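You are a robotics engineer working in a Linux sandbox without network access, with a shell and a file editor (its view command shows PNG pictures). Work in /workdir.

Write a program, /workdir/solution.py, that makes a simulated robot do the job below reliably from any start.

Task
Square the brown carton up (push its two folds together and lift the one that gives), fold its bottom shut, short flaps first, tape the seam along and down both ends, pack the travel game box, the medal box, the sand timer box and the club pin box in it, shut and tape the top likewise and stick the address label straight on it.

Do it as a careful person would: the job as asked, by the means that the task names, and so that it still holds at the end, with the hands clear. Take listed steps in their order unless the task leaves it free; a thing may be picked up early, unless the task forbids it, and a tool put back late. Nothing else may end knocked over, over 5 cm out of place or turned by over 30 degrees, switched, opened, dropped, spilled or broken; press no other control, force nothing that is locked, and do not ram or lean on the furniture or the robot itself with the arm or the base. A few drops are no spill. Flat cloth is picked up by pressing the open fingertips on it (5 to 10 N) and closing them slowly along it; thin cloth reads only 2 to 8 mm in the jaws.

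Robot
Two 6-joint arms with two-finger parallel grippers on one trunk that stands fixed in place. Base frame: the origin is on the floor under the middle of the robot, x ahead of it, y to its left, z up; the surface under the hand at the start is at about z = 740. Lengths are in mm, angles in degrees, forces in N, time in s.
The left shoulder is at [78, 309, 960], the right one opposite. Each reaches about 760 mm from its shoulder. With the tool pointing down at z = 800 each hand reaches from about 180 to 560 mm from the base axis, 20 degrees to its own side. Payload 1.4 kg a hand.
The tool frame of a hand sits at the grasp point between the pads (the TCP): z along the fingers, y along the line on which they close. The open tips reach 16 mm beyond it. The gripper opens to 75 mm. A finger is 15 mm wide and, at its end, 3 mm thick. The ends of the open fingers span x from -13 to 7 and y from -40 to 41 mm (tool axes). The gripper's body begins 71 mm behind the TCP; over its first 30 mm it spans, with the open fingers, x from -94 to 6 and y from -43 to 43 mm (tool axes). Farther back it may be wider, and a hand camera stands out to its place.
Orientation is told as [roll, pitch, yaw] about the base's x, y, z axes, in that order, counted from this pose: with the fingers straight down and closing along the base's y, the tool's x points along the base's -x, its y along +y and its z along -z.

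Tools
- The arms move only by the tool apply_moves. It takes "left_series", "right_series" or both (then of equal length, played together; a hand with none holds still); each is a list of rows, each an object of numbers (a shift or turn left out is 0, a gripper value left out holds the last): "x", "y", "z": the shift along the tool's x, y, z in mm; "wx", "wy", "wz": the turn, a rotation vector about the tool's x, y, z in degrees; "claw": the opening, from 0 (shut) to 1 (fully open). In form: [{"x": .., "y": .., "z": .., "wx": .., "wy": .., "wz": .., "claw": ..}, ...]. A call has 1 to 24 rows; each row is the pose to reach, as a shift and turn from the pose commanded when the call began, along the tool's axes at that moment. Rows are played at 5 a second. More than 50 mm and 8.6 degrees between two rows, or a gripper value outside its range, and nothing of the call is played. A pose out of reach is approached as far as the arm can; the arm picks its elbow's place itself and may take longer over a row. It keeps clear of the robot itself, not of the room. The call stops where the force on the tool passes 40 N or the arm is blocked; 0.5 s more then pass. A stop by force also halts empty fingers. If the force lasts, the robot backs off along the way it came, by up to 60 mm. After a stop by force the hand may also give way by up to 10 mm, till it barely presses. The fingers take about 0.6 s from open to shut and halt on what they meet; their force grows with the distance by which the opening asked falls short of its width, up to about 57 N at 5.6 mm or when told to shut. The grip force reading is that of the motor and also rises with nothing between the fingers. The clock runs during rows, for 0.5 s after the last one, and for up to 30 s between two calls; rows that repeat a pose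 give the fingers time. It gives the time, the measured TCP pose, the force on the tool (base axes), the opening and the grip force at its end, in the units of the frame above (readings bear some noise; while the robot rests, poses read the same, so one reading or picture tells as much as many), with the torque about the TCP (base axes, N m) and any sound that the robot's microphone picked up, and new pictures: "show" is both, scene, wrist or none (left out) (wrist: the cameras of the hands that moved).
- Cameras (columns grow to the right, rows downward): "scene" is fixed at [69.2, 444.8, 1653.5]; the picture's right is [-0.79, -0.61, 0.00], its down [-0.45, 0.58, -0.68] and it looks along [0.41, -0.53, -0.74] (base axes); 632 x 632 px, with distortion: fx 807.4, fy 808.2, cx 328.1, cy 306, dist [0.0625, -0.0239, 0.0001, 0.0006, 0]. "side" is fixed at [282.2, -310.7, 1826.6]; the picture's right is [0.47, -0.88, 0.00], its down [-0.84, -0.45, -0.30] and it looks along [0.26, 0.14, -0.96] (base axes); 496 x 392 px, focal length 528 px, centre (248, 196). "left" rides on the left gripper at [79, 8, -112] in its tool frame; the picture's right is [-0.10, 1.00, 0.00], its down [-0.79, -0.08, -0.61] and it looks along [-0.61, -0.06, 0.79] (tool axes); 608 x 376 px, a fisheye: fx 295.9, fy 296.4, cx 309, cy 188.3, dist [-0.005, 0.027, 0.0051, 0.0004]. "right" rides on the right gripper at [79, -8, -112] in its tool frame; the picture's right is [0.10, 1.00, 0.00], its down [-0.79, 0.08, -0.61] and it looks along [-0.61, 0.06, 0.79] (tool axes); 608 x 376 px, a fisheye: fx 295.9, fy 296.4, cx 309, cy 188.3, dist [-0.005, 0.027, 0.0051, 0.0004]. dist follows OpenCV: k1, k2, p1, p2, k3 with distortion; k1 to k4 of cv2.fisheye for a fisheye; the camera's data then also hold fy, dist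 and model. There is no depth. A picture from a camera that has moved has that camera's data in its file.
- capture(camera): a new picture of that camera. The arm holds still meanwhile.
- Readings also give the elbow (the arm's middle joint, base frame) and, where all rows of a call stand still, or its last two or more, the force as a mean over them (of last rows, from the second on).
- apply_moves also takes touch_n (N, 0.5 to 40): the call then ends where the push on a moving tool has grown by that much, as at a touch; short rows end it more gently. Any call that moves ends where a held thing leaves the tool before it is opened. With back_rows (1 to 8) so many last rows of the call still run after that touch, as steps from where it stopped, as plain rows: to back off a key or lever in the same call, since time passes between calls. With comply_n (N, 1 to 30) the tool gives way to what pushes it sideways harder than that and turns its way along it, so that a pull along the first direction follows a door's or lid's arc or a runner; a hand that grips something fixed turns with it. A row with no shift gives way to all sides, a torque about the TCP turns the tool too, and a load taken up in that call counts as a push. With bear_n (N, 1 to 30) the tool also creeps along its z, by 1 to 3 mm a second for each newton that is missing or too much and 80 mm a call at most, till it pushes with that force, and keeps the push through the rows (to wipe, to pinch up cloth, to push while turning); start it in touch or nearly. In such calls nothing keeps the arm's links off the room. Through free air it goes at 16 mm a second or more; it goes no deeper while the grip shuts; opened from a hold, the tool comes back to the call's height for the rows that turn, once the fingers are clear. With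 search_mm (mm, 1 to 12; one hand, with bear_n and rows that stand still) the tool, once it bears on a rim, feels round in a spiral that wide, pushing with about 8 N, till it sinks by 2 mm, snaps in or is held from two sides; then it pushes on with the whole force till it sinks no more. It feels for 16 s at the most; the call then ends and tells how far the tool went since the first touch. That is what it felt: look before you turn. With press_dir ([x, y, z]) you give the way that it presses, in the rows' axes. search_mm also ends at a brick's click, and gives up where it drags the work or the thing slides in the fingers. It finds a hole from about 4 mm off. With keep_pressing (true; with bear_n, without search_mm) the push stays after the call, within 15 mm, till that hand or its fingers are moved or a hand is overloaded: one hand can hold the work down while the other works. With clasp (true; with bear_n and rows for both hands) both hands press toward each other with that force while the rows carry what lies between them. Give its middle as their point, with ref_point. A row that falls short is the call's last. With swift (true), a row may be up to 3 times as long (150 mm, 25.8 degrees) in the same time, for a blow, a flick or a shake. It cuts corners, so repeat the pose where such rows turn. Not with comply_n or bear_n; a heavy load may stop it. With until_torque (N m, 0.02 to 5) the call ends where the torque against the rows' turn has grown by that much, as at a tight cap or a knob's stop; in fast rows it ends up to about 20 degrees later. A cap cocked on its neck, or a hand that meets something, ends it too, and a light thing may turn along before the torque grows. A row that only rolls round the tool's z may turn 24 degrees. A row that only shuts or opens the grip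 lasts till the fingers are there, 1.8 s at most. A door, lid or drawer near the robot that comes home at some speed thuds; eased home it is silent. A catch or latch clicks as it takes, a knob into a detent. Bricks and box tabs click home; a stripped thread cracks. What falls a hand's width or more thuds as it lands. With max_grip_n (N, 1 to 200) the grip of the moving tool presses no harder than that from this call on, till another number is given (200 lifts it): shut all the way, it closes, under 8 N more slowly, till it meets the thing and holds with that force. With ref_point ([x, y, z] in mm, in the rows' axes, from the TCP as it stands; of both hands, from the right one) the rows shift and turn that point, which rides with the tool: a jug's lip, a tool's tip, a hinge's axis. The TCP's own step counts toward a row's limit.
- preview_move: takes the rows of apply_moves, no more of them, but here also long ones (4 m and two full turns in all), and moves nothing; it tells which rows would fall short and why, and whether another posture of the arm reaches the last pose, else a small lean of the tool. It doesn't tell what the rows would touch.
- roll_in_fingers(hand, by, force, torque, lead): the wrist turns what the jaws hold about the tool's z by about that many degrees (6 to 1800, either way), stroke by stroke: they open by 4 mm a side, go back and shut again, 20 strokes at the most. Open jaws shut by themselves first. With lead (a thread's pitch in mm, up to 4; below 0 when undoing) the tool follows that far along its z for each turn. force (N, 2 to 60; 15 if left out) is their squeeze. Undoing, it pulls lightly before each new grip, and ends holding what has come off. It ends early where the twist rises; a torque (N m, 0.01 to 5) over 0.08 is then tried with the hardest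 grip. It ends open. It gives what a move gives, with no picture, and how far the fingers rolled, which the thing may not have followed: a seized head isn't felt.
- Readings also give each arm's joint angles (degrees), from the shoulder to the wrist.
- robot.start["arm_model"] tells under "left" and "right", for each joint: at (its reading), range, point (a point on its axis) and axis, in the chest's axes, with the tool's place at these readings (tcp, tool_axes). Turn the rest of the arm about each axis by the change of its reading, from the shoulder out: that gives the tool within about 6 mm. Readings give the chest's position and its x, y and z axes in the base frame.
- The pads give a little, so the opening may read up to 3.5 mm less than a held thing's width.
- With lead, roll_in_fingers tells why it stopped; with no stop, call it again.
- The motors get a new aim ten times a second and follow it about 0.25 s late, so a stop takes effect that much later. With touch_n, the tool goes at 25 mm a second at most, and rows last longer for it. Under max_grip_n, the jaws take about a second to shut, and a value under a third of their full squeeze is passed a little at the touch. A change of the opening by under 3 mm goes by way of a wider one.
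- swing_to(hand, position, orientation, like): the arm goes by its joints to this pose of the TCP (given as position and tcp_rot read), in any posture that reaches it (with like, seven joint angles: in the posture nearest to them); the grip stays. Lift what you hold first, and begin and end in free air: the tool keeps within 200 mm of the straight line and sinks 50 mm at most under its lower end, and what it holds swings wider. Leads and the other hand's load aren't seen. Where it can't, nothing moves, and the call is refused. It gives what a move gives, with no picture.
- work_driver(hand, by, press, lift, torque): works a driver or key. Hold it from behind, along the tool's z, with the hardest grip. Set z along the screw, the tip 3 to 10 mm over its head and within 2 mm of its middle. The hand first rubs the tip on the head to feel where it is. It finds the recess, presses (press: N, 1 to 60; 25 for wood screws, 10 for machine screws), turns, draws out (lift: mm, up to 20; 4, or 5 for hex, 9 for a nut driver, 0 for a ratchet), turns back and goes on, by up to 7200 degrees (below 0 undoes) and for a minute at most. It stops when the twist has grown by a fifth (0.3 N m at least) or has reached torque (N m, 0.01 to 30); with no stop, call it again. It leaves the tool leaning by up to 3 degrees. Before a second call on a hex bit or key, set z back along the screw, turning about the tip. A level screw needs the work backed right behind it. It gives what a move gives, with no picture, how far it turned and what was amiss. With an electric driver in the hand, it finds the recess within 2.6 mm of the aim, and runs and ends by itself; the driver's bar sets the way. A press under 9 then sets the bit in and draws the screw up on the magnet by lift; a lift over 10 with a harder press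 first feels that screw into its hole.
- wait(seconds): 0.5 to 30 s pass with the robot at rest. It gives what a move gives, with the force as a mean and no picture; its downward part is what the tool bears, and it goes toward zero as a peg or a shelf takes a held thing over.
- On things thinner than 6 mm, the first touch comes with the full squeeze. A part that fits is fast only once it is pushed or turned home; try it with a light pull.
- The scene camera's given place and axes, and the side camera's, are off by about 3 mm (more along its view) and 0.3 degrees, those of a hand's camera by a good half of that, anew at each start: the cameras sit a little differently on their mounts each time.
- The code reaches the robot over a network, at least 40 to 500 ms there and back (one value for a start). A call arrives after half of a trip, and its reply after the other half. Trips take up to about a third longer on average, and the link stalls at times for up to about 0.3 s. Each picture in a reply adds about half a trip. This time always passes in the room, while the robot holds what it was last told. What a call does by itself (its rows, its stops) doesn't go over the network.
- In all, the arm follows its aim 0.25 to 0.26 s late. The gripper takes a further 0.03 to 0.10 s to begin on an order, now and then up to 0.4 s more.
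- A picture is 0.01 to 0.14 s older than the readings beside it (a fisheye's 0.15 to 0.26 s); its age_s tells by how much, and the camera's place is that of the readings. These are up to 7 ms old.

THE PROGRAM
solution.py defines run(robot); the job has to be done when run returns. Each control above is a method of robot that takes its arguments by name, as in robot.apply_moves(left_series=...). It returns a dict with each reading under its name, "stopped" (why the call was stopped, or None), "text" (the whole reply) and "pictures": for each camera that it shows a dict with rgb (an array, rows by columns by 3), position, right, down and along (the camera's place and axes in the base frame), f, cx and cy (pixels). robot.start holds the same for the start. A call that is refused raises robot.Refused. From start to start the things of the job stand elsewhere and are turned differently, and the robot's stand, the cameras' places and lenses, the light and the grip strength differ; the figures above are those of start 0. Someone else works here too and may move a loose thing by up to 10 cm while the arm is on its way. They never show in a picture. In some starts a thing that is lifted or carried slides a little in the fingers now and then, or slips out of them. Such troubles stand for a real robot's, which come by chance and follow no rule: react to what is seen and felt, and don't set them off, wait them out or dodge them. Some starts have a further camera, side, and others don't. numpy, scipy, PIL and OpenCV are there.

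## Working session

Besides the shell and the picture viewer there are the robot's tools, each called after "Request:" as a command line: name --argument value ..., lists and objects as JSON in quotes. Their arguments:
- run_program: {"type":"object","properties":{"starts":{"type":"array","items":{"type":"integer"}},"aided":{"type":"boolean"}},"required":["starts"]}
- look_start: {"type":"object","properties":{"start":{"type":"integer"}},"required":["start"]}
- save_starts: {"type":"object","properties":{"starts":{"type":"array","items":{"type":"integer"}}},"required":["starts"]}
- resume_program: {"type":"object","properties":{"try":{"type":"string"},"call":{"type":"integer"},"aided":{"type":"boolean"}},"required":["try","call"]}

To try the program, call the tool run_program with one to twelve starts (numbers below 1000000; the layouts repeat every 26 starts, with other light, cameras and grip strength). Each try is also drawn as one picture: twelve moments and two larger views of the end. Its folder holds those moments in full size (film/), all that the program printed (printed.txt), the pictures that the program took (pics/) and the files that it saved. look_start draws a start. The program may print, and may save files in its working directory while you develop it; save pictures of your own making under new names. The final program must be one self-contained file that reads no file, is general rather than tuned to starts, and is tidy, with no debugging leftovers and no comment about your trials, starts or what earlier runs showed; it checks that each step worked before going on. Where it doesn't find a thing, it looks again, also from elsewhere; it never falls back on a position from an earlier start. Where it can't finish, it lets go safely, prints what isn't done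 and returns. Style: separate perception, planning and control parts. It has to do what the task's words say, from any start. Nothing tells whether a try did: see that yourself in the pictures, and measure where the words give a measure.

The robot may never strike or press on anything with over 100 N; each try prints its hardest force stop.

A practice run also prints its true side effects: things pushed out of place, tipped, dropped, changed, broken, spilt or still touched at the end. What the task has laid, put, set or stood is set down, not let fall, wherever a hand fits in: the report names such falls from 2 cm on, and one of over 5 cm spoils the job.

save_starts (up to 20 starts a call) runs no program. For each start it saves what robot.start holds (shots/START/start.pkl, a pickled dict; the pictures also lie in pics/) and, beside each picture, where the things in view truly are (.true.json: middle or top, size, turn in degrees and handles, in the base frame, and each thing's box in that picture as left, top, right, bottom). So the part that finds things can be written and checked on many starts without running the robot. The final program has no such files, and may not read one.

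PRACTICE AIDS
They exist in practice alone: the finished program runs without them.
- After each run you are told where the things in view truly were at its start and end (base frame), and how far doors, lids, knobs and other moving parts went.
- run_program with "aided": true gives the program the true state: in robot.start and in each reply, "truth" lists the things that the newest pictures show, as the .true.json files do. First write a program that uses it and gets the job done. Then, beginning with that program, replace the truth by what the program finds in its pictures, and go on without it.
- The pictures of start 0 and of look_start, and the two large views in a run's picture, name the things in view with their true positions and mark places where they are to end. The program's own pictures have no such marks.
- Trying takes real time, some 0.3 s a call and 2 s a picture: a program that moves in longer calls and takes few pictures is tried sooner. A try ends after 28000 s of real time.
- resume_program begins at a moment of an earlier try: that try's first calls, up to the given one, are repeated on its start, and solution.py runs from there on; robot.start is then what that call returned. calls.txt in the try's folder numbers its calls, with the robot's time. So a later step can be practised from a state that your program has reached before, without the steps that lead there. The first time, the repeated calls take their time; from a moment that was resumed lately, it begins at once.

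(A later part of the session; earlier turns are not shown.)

```bash
cd /workdir; cat p/e_strokes.py
```

```text
# =============================================================================
# PLANNING: choosing how to hold the hand
# =============================================================================
DIRECTIONS_DOWN = vec(*[(tilt, azimuth) for tilt in range(0, 91, 10)
                        for azimuth in np.linspace(0, 360, max(1, round(36 * sin(tilt))), endpoint=False)]).T
ORIENTATIONS = (axes(mix(-Z, level(DIRECTIONS_DOWN[1]), DIRECTIONS_DOWN[0]), y=level(DIRECTIONS_DOWN[1] + 90))[:, None]
                @ np.array([rotation(roll * Z) for roll in range(0, 360, 15)])).reshape(-1, 3, 3)
ROOM_WANTED, ROOM_NEEDED, MARGIN_WANTED, MARGIN_NEEDED = 14.0, 5.0, 16.0, 4.0
PARKED = vec(-15, -30, 115, 70, 90, 0)                          # joint angles that keep an arm out of the other's way
EYE, SIGHT = vec(79, 0, -112), unit(vec(-0.49, 0, 0.87))        # a hand's camera, and its clearest line of sight


def turned(axis, degrees):
    """Rotations about an axis."""
    return Rotation.from_rotvec(np.multiply.outer(degrees, axis), degrees=True).as_matrix()


def slant(R, direction):
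    """The angle between the fingers and a direction."""
    return np.degrees(np.arccos(np.clip(R[..., 2] @ direction, -1, 1)))


def reach(p, R, point=TIP, force=0 * Z):
    """The aim that brings a point of the tool to p."""
    return Aim(pose(p - (R * point[..., None, :]).sum(-1), R), np.asarray(force, float), point)


def touch(p, R, way, force=0.0):
    """The aim at which the fingertips touch a surface at p, and press it this way."""
    return reach(p, R, TIP + np.clip(6 * way @ R, -1, 1) * vec(5.5, 3, 0), force * way)


def working_shape(hand, opening):
    """The hand's shape for a stroke: toward their tips, the fingers may come ever nearer to things."""
    fingers = np.vstack(finger_points(opening))
    fingers[:, 3] = -np.maximum(0, ROOM_WANTED - 0.2 * (TIP[2] - fingers[:, 2]))
    return np.vstack([fingers, palm_balls(hand, opening)])


Choice = namedtuple("Choice", "index cost arm")


def choose(hand, stages, cost, opening=0.0, other_arm=(), needed=ROOM_NEEDED):
    """The cheapest of many ways to do a stroke, allowing for joint limits and for room.

    Each stage is an aim, which holds one pose for each way, and the boxes that are about then. The result also has
    the arm's balls at each stage, and other_arm is the same of the other arm.
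    """
    q = joint_angles(hand, np.stack([aim.T for aim, _ in stages], 1))
    margin = joint_margin(q).min(1)
    cost = np.where(margin > MARGIN_NEEDED, cost + 1.5 * np.maximum(0, MARGIN_WANTED - margin), np.inf)
    order, shape = np.argsort(cost)[:np.isfinite(cost).sum()], working_shape(hand, opening)
    best, least = None, np.inf
    for first in range(0, len(order), 60):
        ways = order[first:first + 60]
        room = np.full(len(ways), ROOM_WANTED)
        for k, (_, boxes) in enumerate(stages):
            open_ = (room > needed) & (cost[ways] + 3 * (ROOM_WANTED - room) < least)
            ways, room = ways[open_], room[open_]
            if len(ways):
                room = np.minimum(room, room_of(hand, q[ways, k], shape, boxes, other_arm[k % len(other_arm)] if len(other_arm) else ()))
        for way, total in zip(ways, np.where(room > needed, cost[ways] + 3 * (ROOM_WANTED - room), np.inf)):
            best, least = (way, total) if total < least else (best, least)
    if best is None:
        raise Trouble(f"the {hand} hand has no room or no reach")
    #D LAST.append((hand, int(least), int(margin[best]), int(min(room_of(hand, q[best, k][None], shape, b, other_arm[k % len(other_arm)] if len(other_arm) else ())[0] for k, (_, b) in enumerate(stages)))))
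    return Choice(best, least, whole_arm(hand, q[best], hand_balls(hand, opening)))


def cheapest(options, plan, enough=None):
    """The option whose plan costs least, and that plan. The search may end once there are enough plans."""
    plans, trouble = [], Trouble("there is no way to do it")
    for option in options:
        try:
            plans.append((option, plan(option)))
        except Trouble as failure:
            trouble = failure
        if len(plans) == enough:
            break
    if not plans:
        raise trouble
    return min(plans, key=lambda pair: pair[1].cost)


#D LAST = []
def viewpoint(hand, target, way, span, near, boxes, other_arm):
    """An aim from which a hand's camera sees the target from about this far and this way, near some joint angles."""
    R = ORIENTATIONS[ORIENTATIONS @ SIGHT @ way > cos(50)]
    R, spans = np.concatenate([R] * 3), np.repeat(span * vec(0.85, 1, 1.2), len(R))
    aim = Aim(pose(target - spans[:, None] * (R @ SIGHT) - R @ EYE, R))
    cost = (60 * (1 - R @ SIGHT @ way) + np.abs(spans / span - 1) * 30
            + np.nan_to_num(norm((joint_angles(hand, aim.T) - near) * JOINT_WEIGHT)) / 25)
    wide = [box._replace(half=box.half + 30) for box in boxes if box is not TRUNK] + [TRUNK]
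    return Aim(aim.T[choose(hand, [(aim, wide)], cost, FULL_OPENING, [other_arm], needed=12).index])


# =============================================================================
# PLANNING: strokes on the carton
# =============================================================================
TABLE_FRICTION = 0.27
PAD_SLANT = 31.0                                                # at a greater slant, a fingertip touches with its slippery side


def apart(one, other):
    """How far a thing's rim is from where it is at another place."""
    return norm((one.centre - other.centre)[:2]) + 2.5 * abs(wrap(one.yaw - other.yaw))


def between(start, goal, share):
    """The carton part of the way from one place on the table to another."""
    x, y, _ = (1 - share) * start.centre + share * goal.centre
    return start.at(x, y, start.yaw + share * wrap(goal.yaw - start.yaw))


class Slide:
    """Two fingertips press on the carton's top and draw it over the table."""

    def __init__(self, carton, goal, boxes):
        if carton.flat:
            line = level(90 - wrap(goal.yaw - carton.yaw) / 2 - carton.yaw)
            spot, self.force, self.above = 85 * line, 3.5, 40.0
        elif carton.lying:
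            spot, self.force, self.above = -85 * X, 1.5, 35.0
        else:
            springy = min(carton.angles[wall, UPPER] for wall in LONG) < 85
            spot, self.force, self.above = vec(-80, 22, 0), 7.0 if springy else 3.0, 65.0 if springy else 35.0
        self.spots = {hand: SIDE[hand] * spot + (carton.top - carton.centre[2]) * Z for hand in HANDS}
        places = [between(carton, goal, share) for share in (0, 0.5, 1)]
        self.R, arm = {}, ()
        for hand in HANDS:
            R = ORIENTATIONS[slant(ORIENTATIONS, -Z) < 41]
            stages = [(self.aim(hand, place, R=R).off(up * Z), boxes) for place in places for up in (0, self.above)]
            cost = 25 * (slant(R, -Z) > PAD_SLANT) + np.abs(slant(R, -Z) - 20) / 3 + 15 * SIDE[hand] * R[:, 1, 2]
            choice = choose(hand, stages, cost, other_arm=arm)
            self.R[hand], arm = R[choice.index], choice.arm

    def aim(self, hand, carton, before=None, R=None):
        aim = touch(apply(carton.T, self.spots[hand]), self.R[hand] if R is None else R, -Z, self.force)
        if before is None:
            return aim
        way = unit(apply(carton.T, self.spots[hand]) - apply(before.T, self.spots[hand]))
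        return aim.pressing(aim.force + TABLE_FRICTION * (self.force + 0.5) * way)


class Dragging:
    """One hand pinches an upright flap from above and draws the standing carton over the table."""

    OPENING, BITE, ABOVE = 44.0, 24.0, 46.0

    def __init__(self, carton, goal, walls, boxes, hands=HANDS, other_arm=()):
        options = grid(range(-50, 51, 10), (-1, 1), (-30, 0, 30))
        places = [between(carton, goal, share) for share in (0, 0.5, 1)]

        def plan(option):
            hand, self.wall = option
            stages = [(self.aim(place, up, options), boxes + [box for name, box in zip(place.panels(), place.boxes()) if name != (self.wall, UPPER)])
                      for place in places for up in (0, self.ABOVE)]
            cost = np.abs(options[0]) / 6 + np.abs(options[2]) / 10 + 10 * (self.wall in SHORT)
            return choose(hand, stages, cost, self.OPENING, other_arm)

        (self.hand, self.wall), choice = cheapest(itertools.product(hands, walls), plan)
        self.style, self.arm = [option[choice.index] for option in options], choice.arm

    def aim(self, carton, up=0.0, style=None):
        lean, flip, aside = style or self.style
        p, out, inward = carton.flap_point(self.wall, carton.angles[self.wall, UPPER], FLAP - self.BITE)
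        R = turned(inward, lean) @ axes(-out, y=np.multiply.outer(flip, inward))
        return reach(p + BOARD / 2 * inward + up * Z + np.multiply.outer(aside, np.cross(out, inward)), R)


class Squaring:
    """The left fingers stop the fold that lies on the table; the right ones push the other fold and lift it.

    The flat carton gives only to a push right on the folds' lines, so the push begins with the fingertips' corners.
    """

    OPEN, BACKED, OVER = 40, 100, 140
    FORCES = vec(2, 7, 20, 30, 40, 50, 60, 72, 86), vec(12, 16, 16, 13, 11, 9, 7.5, 6, 5)

    def __init__(self, carton, boxes):
        lean, flip = grid(range(-20, 51, 5), (-1, 1))
        self.style, self.cost, arm = {}, 0.0, ()
        for hand in ("right", "left"):
            skews = (2, 45, 90, self.BACKED) + ((self.OVER,) if hand == "right" else ())
            stages = [(self.aim(hand, carton, skew, style=(lean, flip)), boxes + carton.skewed(skew).boxes()) for skew in skews]
            stages.append((stages[0][0].off(40 * Z - 16 * SIDE[hand] * carton.T[:3, 0]), boxes))
            choice = choose(hand, stages, np.abs(lean) / 2, other_arm=arm)
            self.style[hand], arm = (lean[choice.index], flip[choice.index]), choice.arm
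            self.cost += choice.cost

    @staticmethod
    def folds(carton, skew):
        """The inner corners of the left fold and of the right one."""
        corner = vec(LENGTH / 2 + WIDTH / 2 * cos(skew), 0, WIDTH / 2 * sin(skew))
        return apply(carton.skewed(skew).T, [-corner, corner])

    def aim(self, hand, carton, skew, share=1.0, style=None):
        """The aim at this skew, with a share of the force that it takes."""
        lean, flip = style or self.style[hand]
        along, (low, high) = carton.T[:3, 0], self.folds(carton, skew)
        way = unit(low - high)
        force = share * np.interp(skew, *self.FORCES) * way
        tilt = np.interp(skew, (40, 80), (33, 48)) if hand == "left" else np.interp(skew, (12, 40, 90), (25, 0, -25))
        R = turned(along, lean) @ axes(mix(-Z, SIDE[hand] * along, tilt), y=np.multiply.outer(flip, along))
        if hand == "left":
            foot = touch(low - 4 * along - BOARD * Z, R, -Z)
            return foot.pressing(-force * [1, 1, 0] * (skew <= 90) - 3 * Z)
        onto_cheek = np.interp(skew, (20, 45), (0, 1))
        point = TIP - 1.5 * X - 7 * onto_cheek * Z - (3 + 2 * onto_cheek) * np.multiply.outer(flip, Y)
        if skew > 90:
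            return reach(high + along + 3 * Z, R, point, share * (-0.7 * along - np.interp(skew, (100, 115), (4.5, 3)) * Z))
        return reach(high - (BOARD * onto_cheek - 3) * way, R, point, force + share * np.interp(skew, (2, 7, 20, 30), (0, 0.5, 0.5, -1)) * Z)


def rolling(carton, goal):
    """The carton on its way to a goal: lifted, moved while it rolls with its near side going up, and set down."""
    places, lift = [], 20.0
    for share in np.linspace(0, 1, 13):
        T = between(carton, goal, share).T @ pose(R=rotation(-90 * share * X))
        lowest = min(box.T[2, 3] - np.abs(box.T[2, :3]) @ box.half for box in carton.changed(T=T).boxes())
        places.append(carton.changed(T=shifted(T, (TABLE + lift - lowest) * Z)))
    return [carton, *places, carton.changed(T=shifted(places[-1].T, -lift * Z))]


class Clasping:
    """The hands clasp the carton by its short walls: two left fingertips steer it, the shut right ones are a pivot.

    Unless tape keeps the carton square, the left fingertips lie along the wall's width, which does.
    """

    FORCE = 6.0

    def __init__(self, carton, goal, boxes, taped=False):
        path = rolling(carton, goal)
        places = [path[0], *path[1:-1:4], path[-1]]
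        self.opening = {"left": 62.0 if taped else 72.0, "right": 0.0}
        self.R, self.cost, arm = {}, 0.0, ()
        for hand in ("right", "left"):
            if hand == "left":
                spin, tilt = grid(range(0, 360, 15), range(-30, 31, 10))
                line, astray = mix(Y, Z, spin), np.abs(wrap(spin - 90 * carton.lying, 180))
                R = axes(mix(X, np.cross(X, line), tilt), y=line)
                cost = np.abs(tilt) / 6 + (astray / 8 if taped else np.where(astray < 50, astray / 4, np.inf))
            else:
                R = rotation(90 * Y) @ ORIENTATIONS[slant(ORIENTATIONS, -Z) < PAD_SLANT]
                cost = slant(R, -X) / 4
            stages = [(self.aim(hand, place, R=R), boxes + place.boxes()) for place in places]
            stages += [(self.aim(hand, place, back=30, R=R), boxes) for place in (path[0], path[-1])]
            choice = choose(hand, stages, cost, self.opening[hand], arm)
            self.R[hand], arm = R[choice.index], choice.arm
            self.cost += choice.cost

    def aim(self, hand, carton, share=0.0, back=0.0, lifted=False, R=None):
        frame = carton.T[:3, :3] if hand == "left" else rotation(carton.yaw * Z)
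        way = SIDE[hand] * carton.T[:3, 0]
        aim = touch(carton.centre - (HALF_LENGTH + back) * way, frame @ (self.R[hand] if R is None else R), way)
        return aim.pressing(share * self.FORCE * way + 0.5 * Z * lifted)


class Folding:
    """One hand folds a flap while the other backs the carton from the opposite side.

    One of them, the fork, uses both open fingertips so that the carton cannot swing round. It folds last.
    While nothing else keeps the carton square, only the grip of the pads does.
    """

    RADIUS = 61.0

    def __init__(self, carton, walls, boxes, floppy=False):
        self.wall = dict(zip(HANDS, walls))
        self.fork, self.torque, self.last = ("left", 290.0, 100) if walls == SHORT else ("right", 430.0, 90)
        self.opening = {self.fork: FULL_OPENING, OTHER[self.fork]: 0.0}
        self.backing_height = {self.fork: 25.0 if carton.angles[self.wall[self.fork], UPPER] < 12 else -12.0, OTHER[self.fork]: -12.0}
        self.style, self.cost, arm = {}, 0.0, ()
        for hand in (self.fork, OTHER[self.fork]):
            def stages(style, *moments):
                return [(self.aim(hand, carton, angle, radius, back=back, style=style),
                         boxes + carton.folded([self.wall[hand]], angle).boxes()) for angle, radius, back in moments]

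            inward = carton.flap_point(self.wall[hand], 0, 0)[2]
            tilt, flip = grid(range(30, 76, 5), (-1, 1))
            R = axes(mix(-Z, inward, tilt), y=np.multiply.outer(flip, np.cross(Z, inward)))
            R = R if hand == self.fork else ORIENTATIONS[slant(ORIENTATIONS, inward) < 95]
            cost = np.abs(slant(R, inward) - 42) / 3 + np.abs(slant(R, -Z) - 48) / 3
            ending = stages((R, 0 * R[:, 0]), (self.last, None, 0), (75, None, 0))
            last = R[choose(hand, ending, cost, self.opening[hand], arm[:1]).index]
            turns = rotation_vector(last.T @ R)
            cost = np.abs(slant(R, inward) - (22 if floppy else 40)) / 2 + norm(turns) / 4
            cost += 60 * (floppy & (slant(R, inward) > PAD_SLANT - 3))
            moments = (0, None, 0), (0, None, 25), (30, None, 0), (55, None, 0), (0, self.backing_height[hand], 0)
            choice = choose(hand, stages((last, turns), *moments), cost, self.opening[hand], arm)
            self.style[hand], arm = (last, turns[choice.index]), [choice.arm[4]] * 4 + [choice.arm[3]]
            self.cost += choice.cost / 2

    def aim(self, hand, carton, angle, radius=None, force=0.0, back=0.0, style=None):
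        last, turn = style or self.style[hand]
        R = last @ Rotation.from_rotvec(turn * np.interp(angle, (25, 80), (1, 0)), degrees=True).as_matrix()
        p, _, way = carton.flap_point(self.wall[hand], angle, radius or self.RADIUS)
        return touch(p - back * way, R, way, force)

    def clasp(self, carton, force=0.0, back=0.0):
        return {hand: self.aim(hand, carton, 0, self.backing_height[hand], force, back) for hand in HANDS}

    def aims(self, pusher, carton, angle, share=0.0, back=0.0):
        force, backer = share * self.torque / self.RADIUS, OTHER[pusher]
        return {pusher: self.aim(pusher, carton, angle, force=force, back=back),
                backer: self.aim(backer, carton, 0, self.backing_height[backer], 0.9 * force * max(0, cos(angle)), back)}


class Creasing:
    """The fingers straddle a short wall, take its flap down and pinch it toward the wall, so that it stays folded."""

    WIDE, NARROW, DEPTH, ABOVE = 64.0, 14.0, 36.0, 64.0

    def __init__(self, carton, wall, boxes):
        self.wall = wall
        options = grid(range(-40, 41, 5), (-1, 1), range(-40, 41, 10))
        about = boxes + [box for name, box in zip(carton.panels(), carton.boxes()) if name not in (wall, (wall, UPPER))]
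        stages = [(self.aim(carton, height, self.WIDE, 8, style=options), about) for height in (-self.DEPTH, self.ABOVE)]
        cost = np.abs(options[0]) / 4 + np.abs(options[2]) / 4
        self.hand, choice = cheapest(HANDS, lambda hand: choose(hand, stages, cost, self.WIDE))
        self.style = [option[choice.index] for option in options]

    def aim(self, carton, height, opening, gap=0.0, force=0.0, style=None):
        """The aim with the tips at this height over the hinge and the outer finger this gap from the wall."""
        lean, flip, aside = style or self.style
        hinge, _, inward = carton.flap_point(self.wall, 0, 0)
        R = turned(inward, lean) @ axes(-Z, y=np.multiply.outer(flip, inward))
        p = hinge + height * Z + (opening / 2 - gap) * inward + np.multiply.outer(aside, carton.T[:3, 1])
        return reach(p, R, force=-force * Z)


class Holding:
    """The left hand keeps the lid down and the carton in its place for taping."""

    OPENING, FORCE = 60.0, 11.5

    def __init__(self, carton, boxes):
        tilt, flip = grid(range(30, 66, 5), (-1, 1))
        R = axes(mix(-Z, carton.T[:3, 0], tilt), y=np.multiply.outer(flip, carton.T[:3, 1]))
        stages = [(self.across(carton, up, R=R), boxes + carton.folded(WALLS, 90).boxes()) for up in (0, 70)]
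        self.R = R[choose("left", stages, np.abs(tilt - 47) / 2, self.OPENING).index]

    def across(self, carton, up=0.0, force=0.0, R=None):
        """A fingertip on each long flap, near the end at which the tape arrives last."""
        return touch(lid_point(carton, -75, 0, up), self.R if R is None else R, -Z, force)

    def plan_aside(self, carton, boxes, gun_arm):
        R = ORIENTATIONS[(slant(ORIENTATIONS, -Z) > 25) & (slant(ORIENTATIONS, -Z) < 81)]
        index, *spots = grid(range(len(R)), (-50, -20, 10), (56,))
        R = R[index.astype(int)]
        stages = [(self.aside(carton, up, style=(R, *spots)), boxes + carton.folded(WALLS, 90).boxes()) for up in (0, 25)]
        q = joint_angles("left", stages[0][0].T)
        crowding, usable = np.zeros(len(q)), joint_margin(q) > MARGIN_NEEDED          # the robot keeps its arms well apart
        crowding[usable] = np.maximum(0, 70 - room_to_balls(Posture("left", q[usable]).balls(), gun_arm[::3]))
        cost = slant(R, -Z) / 10 + np.abs(spots[0] + 20) / 10 + crowding
        i = choose("left", stages, cost, other_arm=[gun_arm], needed=3).index
        #D log("   aside", R[i][:, 2], spots[0][i], round(crowding[i]), LAST[-1])
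        self.style = R[i], *[spot[i] for spot in spots]

    def aside(self, carton, up=0.0, force=0.0, style=None):
        """The shut fingertips on the far flap, beside the tape's way."""
        R, along, across = style or self.style
        return touch(lid_point(carton, along, across, up), R, -Z, force)


def lid_point(carton, along, across, up=0.0):
    offset = np.multiply.outer(along, carton.T[:3, 0]) + np.multiply.outer(across, carton.T[:3, 1])
    return vec(*carton.centre[:2], carton.lid + up) + offset


def roller_aim(carton, grasp, along, up, lean, force=(0.0, 0.0)):
    """The aim that puts the roller of the held gun over the seam. Along and force are counted toward the left.

    With no lean the gun hangs straight down; with a lean its handle is ahead of the roller.
    """
    way = -carton.T[:3, 0]
    x, y = -mix(Z, way, lean), mix(-way, Z, lean)
    R = np.column_stack([x, y, np.cross(x, y)]) @ grasp[:3, :3]
    return reach(lid_point(carton, -along, 0, up), R, apply(inv(grasp), Gun.ROLLER), force[0] * way + force[1] * Z)
```

```bash
cd /workdir; grep -n "^def \|^class " p/a_geometry.py p/c_perception.py | cut -c1-150; sed -n '/^def fit/,/^def find_table/p' p/c_perception.py | head -330
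```

```text
p/a_geometry.py:18:class Trouble(Exception):
p/a_geometry.py:29:def vec(*values):
p/a_geometry.py:33:def sin(degrees):
p/a_geometry.py:37:def cos(degrees):
p/a_geometry.py:41:def norm(v):
p/a_geometry.py:45:def unit(v):
p/a_geometry.py:49:def wrap(degrees, period=360.0):
p/a_geometry.py:53:def heading(v):
p/a_geometry.py:57:def level(degrees):
p/a_geometry.py:62:def mix(u, v, degrees):
p/a_geometry.py:67:def rotation(vector):
p/a_geometry.py:71:def rotation_vector(R):
p/a_geometry.py:75:def angle_between(A, B):
p/a_geometry.py:81:def axes(z, x=None, y=None):
p/a_geometry.py:89:def pose(p=(0, 0, 0), R=np.eye(3)):
p/a_geometry.py:95:def on_table(x, y, z, yaw):
p/a_geometry.py:99:def inv(T):
p/a_geometry.py:103:def apply(T, points):
p/a_geometry.py:110:def shifted(T, shift):
p/a_geometry.py:114:def blend(A, B, share):
p/a_geometry.py:119:def distance(A, B):
p/a_geometry.py:123:def grid(*ranges):
p/a_geometry.py:131:def rod(a, b, radius, step):
p/a_geometry.py:137:def placed(T, balls):
p/a_geometry.py:142:def room_to_boxes(balls, boxes, far=80.0):
p/a_geometry.py:160:def room_to_balls(balls, others, far=80.0):
p/a_geometry.py:190:def joint_angles(hand, T):
p/a_geometry.py:210:def joint_margin(q):
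p/a_geometry.py:215:class Posture:
p/a_geometry.py:265:def finger_points(opening):
p/a_geometry.py:270:def palm_balls(hand, opening):
p/a_geometry.py:275:def hand_balls(hand, opening):
p/a_geometry.py:280:def whole_arm(hand, q, shape):
p/a_geometry.py:286:def room_of(hand, q, shape, boxes, other_arm=()):
p/c_perception.py:19:class Calibration:
p/c_perception.py:61:class View:
p/c_perception.py:201:def box_outline(box, eye, step):
p/c_perception.py:225:def hidden(boxes, eye, points):
p/c_perception.py:239:def outline(thing, view, screens=(), pitch=7.0):
p/c_perception.py:253:def paint(thing):
p/c_perception.py:272:def scores(thing, views, shifts, slack, screens=()):
p/c_perception.py:284:def sweep(thing, views, reach, step, turns, screens=()):
p/c_perception.py:294:def best_of(options, views, slack, screens=()):
p/c_perception.py:298:def edge_equations(thing, keys, view, radius, screens):
p/c_perception.py:321:def refine(things, spreads, views, radii, screens=(), calibrate=False):
p/c_perception.py:361:def support(thing, views, screens=(), parts=None):
p/c_perception.py:374:def align(hand, things, views):
p/c_perception.py:396:def map_points(height):
p/c_perception.py:401:def colour_map(views, colour, height, screens=()):
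p/c_perception.py:413:def peaks(chart, size, count):
p/c_perception.py:420:def tint(thing, views, screens=()):
p/c_perception.py:431:def confirmed(guesses, views, reach, turns, screens=()):
p/c_perception.py:442:def find_flat_carton(views):
p/c_perception.py:449:def find_gun(views, screens=()):
p/c_perception.py:460:def find_label(views, screens=()):
p/c_perception.py:470:def find_item(name, views, screens=(), fallen=False):
p/c_perception.py:481:def find(name, views, screens=(), fallen=False):
p/c_perception.py:488:def rescan(carton, loose, views, screens):
p/c_perception.py:497:def candidates(guesses, views, screens, loose):
p/c_perception.py:509:def locate(guesses, views, screens=(), loose=None):
p/c_perception.py:537:def learn_from(things, spreads, views, screens=()):
p/c_perception.py:548:def locate_held(thing, tool, views):
p/c_perception.py:571:def find_table(views, screens):
p/c_perception.py:588:def calibrate(views):
```

```bash
cd /workdir; sed -n '61,604p' p/c_perception.py
```

```text
class View:
    """One picture, with its camera and the robot's state when it was taken."""

    def __init__(self, camera, picture, joints, shapes, calibration):
        self.camera, self.joints, self.shapes, self.calibration = camera, joints, shapes, calibration
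        self.rgb = np.asarray(picture["rgb"])
        self.size = vec(self.rgb.shape[1], self.rgb.shape[0])
        self.focal, self.centre = vec(picture["f"], picture.get("fy", picture["f"])), vec(picture["cx"], picture["cy"])
        self.dist = np.asarray(picture.get("dist", np.zeros(5)), float)
        self.fisheye = picture.get("model") == "fisheye"
        self.mount = pose(picture["position"], axes(picture["along"], x=picture["right"]))
        if camera in HANDS:
            self.mount = inv(Posture(camera, joints[camera]).tool) @ self.mount
        self.own_error = np.zeros(6)
        self.log = cv2.GaussianBlur(np.log(self.rgb.astype(np.float32) + 20), (0, 0), 1.0)
        self.masks, self.edge_maps = {}, None
        self.update()

    def posture(self, hand, offsets=0.0):
        return Posture(hand, self.joints[hand] + self.calibration.joints(hand, self.joints[hand]) + offsets)

    def camera_pose(self, offsets=0.0):
        error = self.calibration.of(self.camera)[:6] + self.own_error
        T = self.mount @ pose(error[:3], rotation(error[3:]))
        return self.posture(self.camera, offsets).tool @ T if self.camera in HANDS else T

    def reset(self, own_error=np.zeros(6)):
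        self.own_error = own_error
        self.update(remask=False)

    def update(self, remask=True):
        """Follow a change of the calibration."""
        self.T = self.camera_pose()
        self.eye = self.T[:3, 3]
        if remask:
            self.blind = self.robot_mask()

    def project(self, points, T=None):
        """The pixels of points; far outside the picture for what lies behind the camera."""
        T = self.T if T is None else T
        x, y, z = np.moveaxis((points - T[..., None, :3, 3]) @ T[..., :3, :3], -1, 0)
        k = self.dist
        if self.fisheye:
            r = np.hypot(x, y) + 1e-9
            angle = np.arctan2(r, z)
            a2 = np.minimum(angle * angle, 2.0)
            scale = angle * (1 + a2 * (k[0] + a2 * (k[1] + a2 * (k[2] + a2 * k[3])))) / r
            u, v = x * scale, y * scale
        else:
            x, y = x / np.maximum(z, 1.0), y / np.maximum(z, 1.0)
            r2 = np.minimum(x * x + y * y, 1.0)
            scale = 1 + r2 * (k[0] + r2 * (k[1] + r2 * k[4]))
            u = x * scale + 2 * k[2] * x * y + k[3] * (r2 + 2 * x * x)
            v = y * scale + 2 * k[3] * x * y + k[2] * (r2 + 2 * y * y)
        return np.stack([u, v], -1) * self.focal + self.centre - 0.5

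    def pixels_per_mm(self, points):
        return self.focal[0] / norm(points - self.eye)

    def robot_mask(self):
        """Where the robot hides the room, and the picture's rim."""
        mask = np.zeros(self.rgb.shape[:2], np.uint8)
        for hand in HANDS:
            posture, (opening, held) = self.posture(hand), self.shapes[hand]
            for finger in finger_points(opening):
                pixels = self.project(apply(posture.tool, finger[:, :3]))
                if np.all(np.abs(pixels - self.centre) < 1.2 * self.size):
                    cv2.fillConvexPoly(mask, cv2.convexHull(pixels.astype(np.int32)), 1)
            balls = np.vstack([placed(posture.tool, np.vstack([palm_balls(hand, opening), held])), posture.balls()])
            balls = balls[(balls[:, :3] - self.eye) @ self.T[:3, 2] > balls[:, 3]]
            radii = (balls[:, 3] + (2 if hand == self.camera else 10)) * self.pixels_per_mm(balls[:, :3])
            for pixel, radius in zip(self.project(balls[:, :3]), radii):
                cv2.circle(mask, (int(pixel[0]), int(pixel[1])), int(1.1 * radius), 1, -1)
        if self.fisheye:
            mask[cv2.erode(np.uint8(self.rgb.max(2) < 12), np.ones((7, 7), np.uint8)) > 0] = 1
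        mask[[0, -1]] = mask[:, [0, -1]] = 1
        return cv2.dilate(mask, np.ones((11, 11), np.uint8)) > 0

    def lookup(self, pixels):
        """Rows and columns of pixels, and which of them show the room."""
        index = np.clip(pixels + 0.5, 0, self.size - 1).astype(np.int32)
        rows, columns = index[..., 1], index[..., 0]
        return rows, columns, ~self.blind[rows, columns]

    def coloured(self, colour):
        if colour not in self.masks:
            smooth = cv2.GaussianBlur(self.rgb, (0, 0), 1.0).astype(np.float32)
            red, green, blue = np.moveaxis(np.log(smooth + 5), -1, 0)
            mask = np.uint8(COLOURS[colour](red - green, blue - green, smooth.max(2)))
            self.masks[colour] = cv2.morphologyEx(mask, cv2.MORPH_CLOSE, np.ones((7, 7), np.uint8)) > 0
        return self.masks[colour]

    def edge_distances(self):
        """For each direction, how far each pixel is from an edge that runs that way."""
        if self.edge_maps is None:
            dx, dy = (cv2.Sobel(self.log, cv2.CV_32F, a, b) * 125 for a, b in ((1, 0), (0, 1)))
            edges = cv2.Canny(dx.astype(np.int16), dy.astype(np.int16), 18, 32, L2gradient=True) > 0
            across = np.degrees(np.arctan2(2 * (dx * dy).sum(2), (dx * dx - dy * dy).sum(2))) / 2
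            self.edge_maps = np.stack([
                np.uint8(np.minimum(250, cv2.distanceTransform(
                    np.uint8(~edges | (np.abs(wrap(across - 180 * k / DIRECTIONS, 180)) > 22)), cv2.DIST_L2, 3) * 4))
                for k in range(DIRECTIONS)])
        return self.edge_maps

    def normals(self, points, directions):
        """In the picture, the unit normals of edges through these points."""
        run = unit(self.project(points + directions) - self.project(points))
        return np.stack([run[:, 1], -run[:, 0]], -1)

    def edge_score(self, pixels, normals, slack):
        """How well edges expected at these pixels (a set or a stack of sets) are borne out, within slack pixels."""
        rows, columns, seen = self.lookup(pixels)
        kind = np.round(np.arctan2(normals[:, 1], normals[:, 0]) / math.pi * DIRECTIONS).astype(int) % DIRECTIONS
        miss = self.edge_distances()[kind, rows, columns] / (4 * slack)
        return (seen * (np.maximum(0, 1 - miss * miss) - 0.25)).sum(-1)

    def colour_score(self, pixels, colour):
        rows, columns, seen = self.lookup(pixels)
        return (seen * (self.coloured(colour)[rows, columns] - 0.5)).sum(-1)

    def nearest_edges(self, pixels, normals, radius):
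        """How far along its normal the best edge lies from each pixel; NaN where there is none."""
        steps = np.arange(-radius - 1.5, radius + 1.6, 0.5)
        line = pixels[:, None] + normals[:, None] * steps[:, None]
        sideways = normals[:, None, ::-1] * [1, -1]
        profile = sum(cv2.remap(self.log, np.float32(line + aside * sideways), None, cv2.INTER_LINEAR,
                                borderMode=cv2.BORDER_REPLICATE) for aside in (-1.5, 0, 1.5)) / 3
        strength = norm(profile[:, 4:] - profile[:, :-4])
        before, here, after = strength[:, :-2], strength[:, 1:-1], strength[:, 2:]
        steps = steps[3:-3]
        peaks = (here >= before) & (here > after) & (here > 0.055) & self.lookup(line[:, 3:-3])[2]
        merit = peaks * np.minimum(here, 0.2) * np.exp(-(steps / radius) ** 2)
        best = np.arange(len(pixels)), merit.argmax(1)
        fraction = (before - after)[best] / np.minimum((before - 2 * here + after)[best], -1e-6)
        return np.where(merit[best] > 0, steps[best[1]] + 0.25 * fraction, np.nan)


# =============================================================================
# PERCEPTION: matching shapes to pictures
# =============================================================================
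def box_outline(box, eye, step):
    """Points and directions, in a box's frame, along the edges that show from the eye."""
    eye, half = apply(inv(box.T), eye), box.half
    points, directions = [np.zeros((0, 3))], [np.zeros((0, 3))]
    if box.round:
        radial = level(np.arange(0, 360, math.degrees(step / half[0])))
        for end in (-1, 1):
            shown = radial[(radial @ eye > half[0]) | (end * eye[2] > half[2])]
            if end * eye[2] > 0 or half[2] > 4:
                points.append(shown * half[0] + end * half[2] * Z)
                directions.append(np.cross(Z, shown))
        return np.vstack(points), np.vstack(directions)
    for k, sign_i, sign_j in itertools.product(range(3), (-1, 1), (-1, 1)):
        i, j, count = (k + 1) % 3, (k + 2) % 3, int(2 * half[k] / step)
        faces = int(sign_i * eye[i] > half[i]) + int(sign_j * eye[j] > half[j])
        if count > 1 and (faces == 1 or (faces == 2 and min(half[i], half[j]) > 4)):
            line = np.tile(half, (count, 1))
            line[:, k] *= (2 * np.arange(count) + 1) / count - 1
            line[:, [i, j]] *= sign_i, sign_j
            points.append(line)
            directions.append(np.tile(np.eye(3)[k], (count, 1)))
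    return np.vstack(points), np.vstack(directions)


def hidden(boxes, eye, points):
    """Which points some box hides from the eye."""
    frames = np.array([box.T for box in boxes])
    halves = np.array([box.half * ([0.8, 0.8, 1] if box.round else 1) - 0.15 for box in boxes])[:, None]
    start = (eye - frames[:, None, :3, 3]) @ frames[:, :3, :3]
    way = (points - eye) @ frames[:, :3, :3] + 1e-9
    a, b = (-halves - start) / way, (halves - start) / way
    enter, leave = np.minimum(a, b).max(2), np.maximum(a, b).min(2)
    return np.any((enter < leave) & (enter < 0.999) & (leave > 0), 0)


Outline = namedtuple("Outline", "points directions parts")


def outline(thing, view, screens=(), pitch=7.0):
    """The visible edges of a thing, sampled about every pitch pixels. Screens are boxes that may hide them."""
    boxes = thing.boxes()
    edges = [box_outline(box, view.eye, np.clip(pitch / view.pixels_per_mm(box.T[:3, 3]), 3, 2 * pitch)) for box in boxes]
    points = np.vstack([apply(box.T, p) for box, (p, _) in zip(boxes, edges)])
    directions = np.vstack([d @ box.T[:3, :3].T for box, (_, d) in zip(boxes, edges)])
    parts = np.concatenate([np.full(len(p), i) for i, (p, _) in enumerate(edges)])
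    shown = ~hidden([*boxes, *screens], view.eye, points)
    for i, box in enumerate(boxes):
        if not box.round:
            shown &= (parts == i) | np.any(np.abs(apply(inv(box.T), points)) > box.half + 0.3, 1)
    return Outline(points[shown], directions[shown], parts[shown])


def paint(thing):
    """Points on a thing, by the colour that they should have."""
    def patch(half, z=0.0, count=5):
        x, y = grid(*[np.linspace(-h, h, count) for h in half])
        return np.column_stack([x, y, z + 0 * x])

    if isinstance(thing, Item):
        spots = {ITEM_COLOURS[thing.name]: patch(thing.size[:2] / 2 - 4, thing.size[2] / 2 - 2)}
    elif isinstance(thing, Gun):
        ring = Gun.ROLL + 24 * Z + 46 * level(np.arange(0, 360, 20))
        spots = {"orange": ring, "red": np.vstack([Gun.HANDLE + patch((55, 4), 12), Gun.ROLL + patch((18, 18), 25, 3)])}
    elif isinstance(thing, Label):
        beside = [[x, y, -1] for x in range(0, 90, 15) for y in (-46, 46)] + [[70, y, -1] for y in range(-30, 31, 12)]
        spots = {"white": patch(Label.HALF[:2] - 4), "black": np.array(beside, float)}
    else:
        spots = {"brown": np.vstack([apply(box.T, patch(0.7 * box.half[:2], count=2)) for box in thing.parts()])}
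    return {colour: apply(thing.T, points) for colour, points in spots.items()}


def scores(thing, views, shifts, slack, screens=()):
    """How well the views bear the thing out at each of these shifts, within slack mm."""
    total = np.zeros(len(shifts))
    spots = paint(thing)
    for view in views:
        points, directions, _ = outline(thing, view, screens, pitch=10.0)
        total += view.edge_score(view.project(points + shifts[:, None]), view.normals(points, directions),
                                 1.5 + slack * view.pixels_per_mm(points))
        total += sum(view.colour_score(view.project(p + shifts[:, None]), colour) for colour, p in spots.items())
    return total


def sweep(thing, views, reach, step, turns, screens=()):
    """The thing where it matches best, shifted by up to reach and turned by one of the turns; and its score."""
    x, y = grid(*[np.arange(-reach, reach + 0.1, step)] * 2)
    shifts = np.column_stack([x, y, 0 * x])[np.hypot(x, y) <= reach + step / 2]
    options = [thing.nudged({"rz": turn}) for turn in turns]
    table = np.array([scores(option, views, shifts, step, screens) for option in options])
    i, j = np.unravel_index(table.argmax(), table.shape)
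    return options[i].changed(T=shifted(options[i].T, shifts[j])), table[i, j]


def best_of(options, views, slack, screens=()):
    return max(options, key=lambda option: scores(option, views, np.zeros((1, 3)), slack, screens)[0])


def edge_equations(thing, keys, view, radius, screens):
    """Misses of a thing's edges in a view, and their slopes for the thing's keys and the camera's errors."""
    points, directions, parts = outline(thing, view, screens)
    seen = view.lookup(view.project(points))[2]
    points, directions, parts = points[seen], directions[seen], parts[seen]
    if not len(points):
        return np.zeros(0), np.zeros((0, len(keys))), np.zeros((0, len(view.calibration.of(view.camera))))
    pixels, normals = view.project(points), view.normals(points, directions)
    pull = np.column_stack([((view.project(points + 0.1 * e) - pixels) * normals).sum(1) * 10 for e in np.eye(3)])
    back = np.array([inv(box.T) for box in thing.boxes()])
    by_thing = np.zeros((len(points), len(keys)))
    for column, key in enumerate(keys):
        motion = (np.array([box.T for box in thing.nudged({key: 0.1}).boxes()]) @ back)[parts]
        moved = np.einsum("nij,nj->ni", motion[:, :3, :3], points) + motion[:, :3, 3]
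        by_thing[:, column] = ((moved - points) * pull).sum(1) * 10
    by_camera = [pull @ view.T[:3, :3], np.radians(np.cross(points - view.eye, pull) @ view.T[:3, :3])]
    if view.camera in HANDS:
        anchors, lines = view.posture(view.camera).joint_lines()
        by_joint = np.radians((np.cross(points[:, None] - anchors, pull[:, None]) * lines).sum(2))
        by_camera.append(by_joint @ view.calibration.basis(view.joints[view.camera]))
    return view.nearest_edges(pixels, normals, radius), by_thing, -np.hstack(by_camera)


def refine(things, spreads, views, radii, screens=(), calibrate=False):
    """Least squares on the edges of things in all views.

    spreads tells for each thing what may change, and by about how much. With calibrate, the calibration is fitted
    along with them; it is then still to be accepted.
    """
    things, calibration = list(things), views[0].calibration
    own = ((0.8, 0.12), (0.4, 0.04)) if calibrate else ((2.0, 0.25), (0.7, 0.06))
    priors = [vec(*spread.values()) for spread in spreads] + [np.repeat(own[view.camera not in HANDS], 3) for view in views]
    ends = np.cumsum([0] + [len(prior) for prior in priors])
    block, shared = [slice(a, b) for a, b in zip(ends, ends[1:])], slice(ends[-1], None)
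    firmness = block_diag(np.diag(np.concatenate(priors) ** -2), calibration.accepted[1] * (1 if calibrate else 1e8))
    origin = calibration.accepted[0] if calibrate else calibration.errors
    state = np.concatenate([np.zeros(ends[len(things)]), *[view.own_error for view in views], calibration.errors - origin])
    for radius in radii:
        misses, slopes = [], []
        for (i, thing), (k, view) in itertools.product(enumerate(things), enumerate(views)):
            others = [box for other in things if other is not thing for box in other.boxes()]
            miss, by_thing, by_camera = edge_equations(thing, list(spreads[i]), view, radius, [*screens, *others])
            slope = np.zeros((len(miss), len(state)), np.float32)
            slope[:, block[i]], slope[:, block[k - len(views)]] = by_thing, by_camera[:, :6]
            slope[:, shared][:, Calibration.PARTS[view.camera]] = by_camera
            misses.append(miss[np.isfinite(miss)])
            slopes.append(slope[np.isfinite(miss)])
        miss, slope, step = np.concatenate(misses), np.vstack(slopes).astype(float), 0 * state
        for scale in np.maximum(1.0, radius / vec(1, 2, 3, 4)):
            weighted = slope.T * (0.15 / (1 + ((miss - slope @ step) / scale) ** 2) ** 2)
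            normal = weighted @ slope + firmness
            step = np.linalg.solve(normal, weighted @ miss - firmness @ state)
        state = state + step
        things = [thing.nudged(dict(zip(spread, step[block[i]]))) for i, (thing, spread) in enumerate(zip(things, spreads))]
        if calibrate:
            calibration.errors = origin + state[shared]
            calibration.firmness = np.linalg.inv(np.linalg.inv(normal)[shared, shared])
        for k, view in enumerate(views):
            view.own_error = state[block[k - len(views)]]
            view.update(remask=False)
    return things


def support(thing, views, screens=(), parts=None):
    """The share of a thing's visible outline (or of some of its parts') that lies on edges, and how much is visible."""
    found = visible = 0
    for view in views:
        points, directions, owners = outline(thing, view, screens)
        seen = view.lookup(view.project(points))[2] & (True if parts is None else np.isin(owners, parts))
        if seen.any():
            miss = view.nearest_edges(view.project(points[seen]), view.normals(points[seen], directions[seen]), 4)
            found += np.sum(np.abs(miss) < 1.2 + 0.8 * view.pixels_per_mm(points[seen]))
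            visible += seen.sum()
    return found / max(visible, 1), visible


def align(hand, things, views):
    """A first guess at an arm's joint errors: those that put the things' outlines on the edges in its views."""
    views = [view for view in views if view.camera == hand]
    outlines = [[np.vstack(field) for field in zip(*(outline(thing, view, pitch=12.0)[:2] for thing in things))]
                for view in views]
    random = np.random.default_rng(0)
    mean, covariance = np.zeros(6), np.diag((1.5 * Calibration.JOINT_SPREAD) ** 2)
    for slack, count in ((16, 2000), (12, 600), (9, 400), (7, 300), (5, 300), (4, 300)):
        errors = random.multivariate_normal(mean, covariance, count)
        total = sum(view.edge_score(view.project(points, view.camera_pose(errors)), view.normals(points, directions), slack)
                    for view, (points, directions) in zip(views, outlines))
        elite = errors[np.argsort(-total)[:25]]
        mean, covariance = elite.mean(0), 1.3 * np.cov(elite.T)
    views[0].calibration.of(hand)[6:12] += mean


# =============================================================================
# PERCEPTION: finding things
# =============================================================================
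FINE = (7, 5, 4, 3, 3)


def map_points(height):
    x, y = np.meshgrid(MAP_X, MAP_Y, indexing="ij")
    return np.stack([x, y, np.full(x.shape, height)], -1)


def colour_map(views, colour, height, screens=()):
    """Over the table at this height: the share of the views that show the colour; NaN where none sees."""
    hits = looks = 0
    points = map_points(height)
    for view in views:
        rows, columns, seen = view.lookup(view.project(points))
        if screens:
            seen[seen] = ~hidden([box._replace(half=box.half + 5, round=False) for box in screens], view.eye, points[seen])
        hits, looks = hits + (seen & view.coloured(colour)[rows, columns]), looks + seen
    return np.where(looks > 0, hits / np.maximum(looks, 1), np.nan)


def peaks(chart, size, count):
    """The middles of the strongest blobs of about this size in a map."""
    smooth = cv2.GaussianBlur(np.float32(np.nan_to_num(chart)), (0, 0), size / 3 / CELL)
    top = (smooth == cv2.dilate(smooth, np.ones((9, 9), np.uint8))) & (smooth > max(0.08, 0.4 * smooth.max()))
    return [(MAP_X[i], MAP_Y[j]) for i, j in np.argwhere(top)[np.argsort(-smooth[top])[:count]]]


def tint(thing, views, screens=()):
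    """The share of the visible spots on a thing that have its colours."""
    hits = looks = 0
    for view, (colour, points) in itertools.product(views, paint(thing).items()):
        rows, columns, seen = view.lookup(view.project(points))
        if screens:
            seen &= ~hidden(screens, view.eye, points)
        hits, looks = hits + (seen & view.coloured(colour)[rows, columns]).sum(), looks + seen.sum()
    return hits / max(looks, 1)


def confirmed(guesses, views, reach, turns, screens=()):
    """The best match near the guesses, refined; None if the views do not bear it out."""
    matches = sorted((sweep(guess, views, reach, 4, turns, screens) for guess in guesses), key=lambda match: -match[1])
    for match, _ in matches:
        thing, = refine([match], [match.spread()], views, FINE, screens)
        share, visible = support(thing, views, screens)
        if share > 0.5 and visible > 15 and tint(thing, views, screens) > 0.33:
            return thing
    return None


def find_flat_carton(views):
    """The flat carton, anywhere on the table, with its longer top wall on the right."""
    middle = Carton(460, -240, -60)
    carton, _ = sweep(middle, views, 260, 13, range(-75, 76, 6))
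    return confirmed([carton], views, 16, range(-6, 7, 2))


def find_gun(views, screens=()):
    top = TABLE + 2 * Gun.HEIGHT - 5
    hub, roll = (np.nan_to_num(colour_map(views, colour, top)) for colour in ("red", "orange"))
    chart = cv2.GaussianBlur(hub, (0, 0), 4) * cv2.GaussianBlur(roll, (0, 0), 8) * 8
    guesses = []
    for x, y in peaks(chart, 30, 2):
        turned = [Gun(on_table(x, y, TABLE + Gun.HEIGHT, yaw) @ pose(-Gun.ROLL)) for yaw in range(0, 360, 4)]
        guesses.append(best_of(turned, views, 6, screens))
    return confirmed(guesses, views, 12, (-4, -2, 0, 2, 4), screens=screens)


def find_label(views, screens=()):
    height = TABLE + Label.HEIGHT
    white, black = (np.nan_to_num(colour_map(views, colour, height)) for colour in ("white", "black"))
    wood = np.nan_to_num(colour_map(views, "brown", height))
    chart = 40 * np.prod([cv2.GaussianBlur(m, (0, 0), size) for m, size in ((white, 4), (black, 10), (wood, 22))], 0)
    guesses = [sweep(Label(on_table(x, y, height, 0)), views, 40, 8, range(-60, 61, 8), screens)[0]
               for x, y in peaks(chart, 30, 3)]
    return confirmed(guesses, views, 8, (-4, -2, 0, 2, 4), screens)


def find_item(name, views, screens=(), fallen=False):
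    """A box lying anywhere on the table; a fallen one may lie on any face."""
    a, b, c = Item.SIZES[name]
    guesses = []
    for size in [(a, b, c), (a, c, b), (b, c, a)] if fallen else [(a, b, c)]:
        for x, y in peaks(colour_map(views, ITEM_COLOURS[name], TABLE + size[2] - 10, screens), size[1], 2):
            item = Item(name, on_table(x, y, TABLE + size[2] / 2, 0), size)
            guesses.append(sweep(item, views, 30, 6, range(0, 180, 10), screens)[0])
    return confirmed(guesses, views, 4, (-4, 0, 4), screens=screens)


def find(name, views, screens=(), fallen=False):
    """The gun, the label or an item, anywhere on the table; None if it is not to be seen."""
    if name in Item.SIZES:
        return find_item(name, views, screens, fallen)
    return (find_gun if name == GUN else find_label)(views, screens)


def rescan(carton, loose, views, screens):
    """The carton with each of its loose angles, in turn, at another of its values if the views clearly show that."""
    for key, values in loose.items():
        options = [carton] + [carton.skewed(a) if key == "skew" else carton.bent({key: a}) for a in values]
        merits = vec(*[scores(option, views, np.zeros((1, 3)), 3, screens)[0] for option in options])
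        carton = options[merits.argmax()] if merits.max() > merits[0] + 5 else carton
    return carton


def candidates(guesses, views, screens, loose):
    """Groups of rough matches, each with the trust that it deserves: as expected, at another skew, and moved."""
    def near(guess):
        return sweep(guess, views, 16, 4, range(-8, 9, 4), screens)[0]

    yield 1.3, [near(guess) for guess in guesses]
    if "skew" in loose:
        matches = [sweep(guesses[0].skewed(skew), views, 132, 11, (-6, 0, 6), screens) for skew in loose["skew"]]
        yield 1.15, [near(match) for match, _ in sorted(matches, key=lambda match: -match[1])[:3]]
    yield 1.0, [near(sweep(guess, views, 135, 9, range(-42, 43, 6), screens)[0]) for guess in guesses]


def locate(guesses, views, screens=(), loose=None):
    """A thing close to one of the guesses or, if it has been moved, a hand's length from there; None if it is not.

    loose gives the values that its angles may have, as far as they are not known.
    """
    loose, best, most = loose or {}, None, 0
    for trust, matches in candidates(guesses, views, screens, loose):
        for match in matches:
            for view in views:
                view.reset()
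            thing, = refine([match], [match.spread(loose)], views, (10, 8) * bool(match.angles) + FINE, screens)
            other = rescan(thing, loose, views, screens)
            if other is not thing:
                thing, = refine([other], [other.spread(loose)], views, FINE, screens)
            share, visible = support(thing, views, screens)
            merit = trust * visible * (share - 0.35)
            #D log(f"   locate {trust} {thing.centre} {thing.yaw:.1f} support {share:.2f}/{visible} tint {tint(thing, views, screens):.2f}", {k if k == "skew" else k[0]: round(thing.angles[k]) for k in thing.spread(loose) if k not in RIGID})
            if share > thing.LEAST_SUPPORT and visible > 15 and tint(thing, views, screens) > 0.33 and merit > most:
                best, most, errors = thing, merit, [view.own_error for view in views]
                sure = share > thing.LEAST_SUPPORT + 0.17
        if best and sure:
            break
    if best:
        for view, error in zip(views, errors):
            view.reset(error)
    return best


def learn_from(things, spreads, views, screens=()):
    """Fit the calibration along with things that were found, and keep it if the views then agree well."""
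    calibration = views[0].calibration
    fitted = refine(things, spreads, views, (4, 4, 3, 3), screens, calibrate=True)
    if support(fitted[0], views, screens)[0] > 0.6:
        calibration.accept()
        return fitted
    calibration.revert()
    return things


def locate_held(thing, tool, views):
    """A thing between the fingers: where it is meant to be, unless it has clearly slid along them or turned."""
    def fitted(guess, spread):
        for view in views:
            view.reset()
        match, = refine([guess], [dict.fromkeys(RIGID, spread)], views, FINE)
        return match, support(match, views)[0]

    kept, share = fitted(thing, 1.5)
    #D log(f"   held as meant: {share:.2f}")
    if share > 0.8:
        return kept
    x, z = grid(*[range(-24, 25, 4)] * 2)
    shifts = np.column_stack([x, 0 * x, z]) @ tool[:3, :3].T
    turns = np.arange(-32, 33, 4)
    options = [thing.changed(T=tool @ pose(R=rotation(turn * Y)) @ inv(tool) @ thing.T) for turn in turns]
    table = np.array([scores(option, views, shifts, 3) for option in options]) - 0.15 * np.add.outer(np.abs(turns), norm(shifts))
    i, j = np.unravel_index(table.argmax(), table.shape)
    slid, better = fitted(options[i].changed(T=shifted(options[i].T, shifts[j])), 3.0)
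    #D log(f"   held: turn {turns[i]} shift {x[j]},{z[j]} support {better:.2f}")
    return slid if better > max(0.68, share + 0.15) else kept if share > 0.6 else thing


def find_table(views, screens):
    """The table's front edge, where its top is bare, and what stands at its back."""
    share = colour_map(views, "brown", TABLE, screens)
    bare = cv2.morphologyEx(np.uint8(~(share < 0.6)), cv2.MORPH_OPEN, np.ones((3, 3), np.uint8)) > 0
    ahead = (MAP_Y > -550) & (MAP_Y < 250)
    edge = MAP_X[np.argmax((share[:, ahead] > 0.5).sum(1) > 1.5 * (share[:, ahead] < 0.5).sum(1) + 10)]
    over_table = bare[(MAP_X > edge + 20) & (MAP_X < edge + 200)].mean(0) > 0.7
    covered = cv2.blur(np.float32((share < 0.7) & over_table), (5, 5)) > 0.5
    standing = cv2.morphologyEx(np.uint8(covered), cv2.MORPH_OPEN, np.ones((7, 15), np.uint8)) * (MAP_X > edge + 200)[:, None]
    walls = []
    for first in range(0, len(MAP_Y), 10):
        rows = standing[:, first:first + 10].any(1)
        if rows.any():
            walls.append(Box(pose([MAP_X[rows.argmax()] + 150, MAP_Y[first] + 22.5, TABLE]), vec(155, 30, 260)))
    return Table(edge, bare, walls)


def calibrate(views):
    """Fit the arms' and cameras' errors to views of the flat carton from many sides; give the carton."""
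    views[0].calibration.revert()
    fixed = [view for view in views if view.camera not in HANDS]
    carton = find_flat_carton(fixed) or find_flat_carton(views)
    if carton is None:
        return None
    for hand in HANDS:
        align(hand, [carton], views)
    for radii in ((12, 9, 7), (7, 5, 4, 3)):
        for view in views:
            view.update()
        carton, = refine([carton], [carton.spread()], views, radii, calibrate=True)
    agreed = all(support(carton, [view for view in views if view.camera == hand])[0] > 0.6 for hand in HANDS)
    return carton if agreed else None
```

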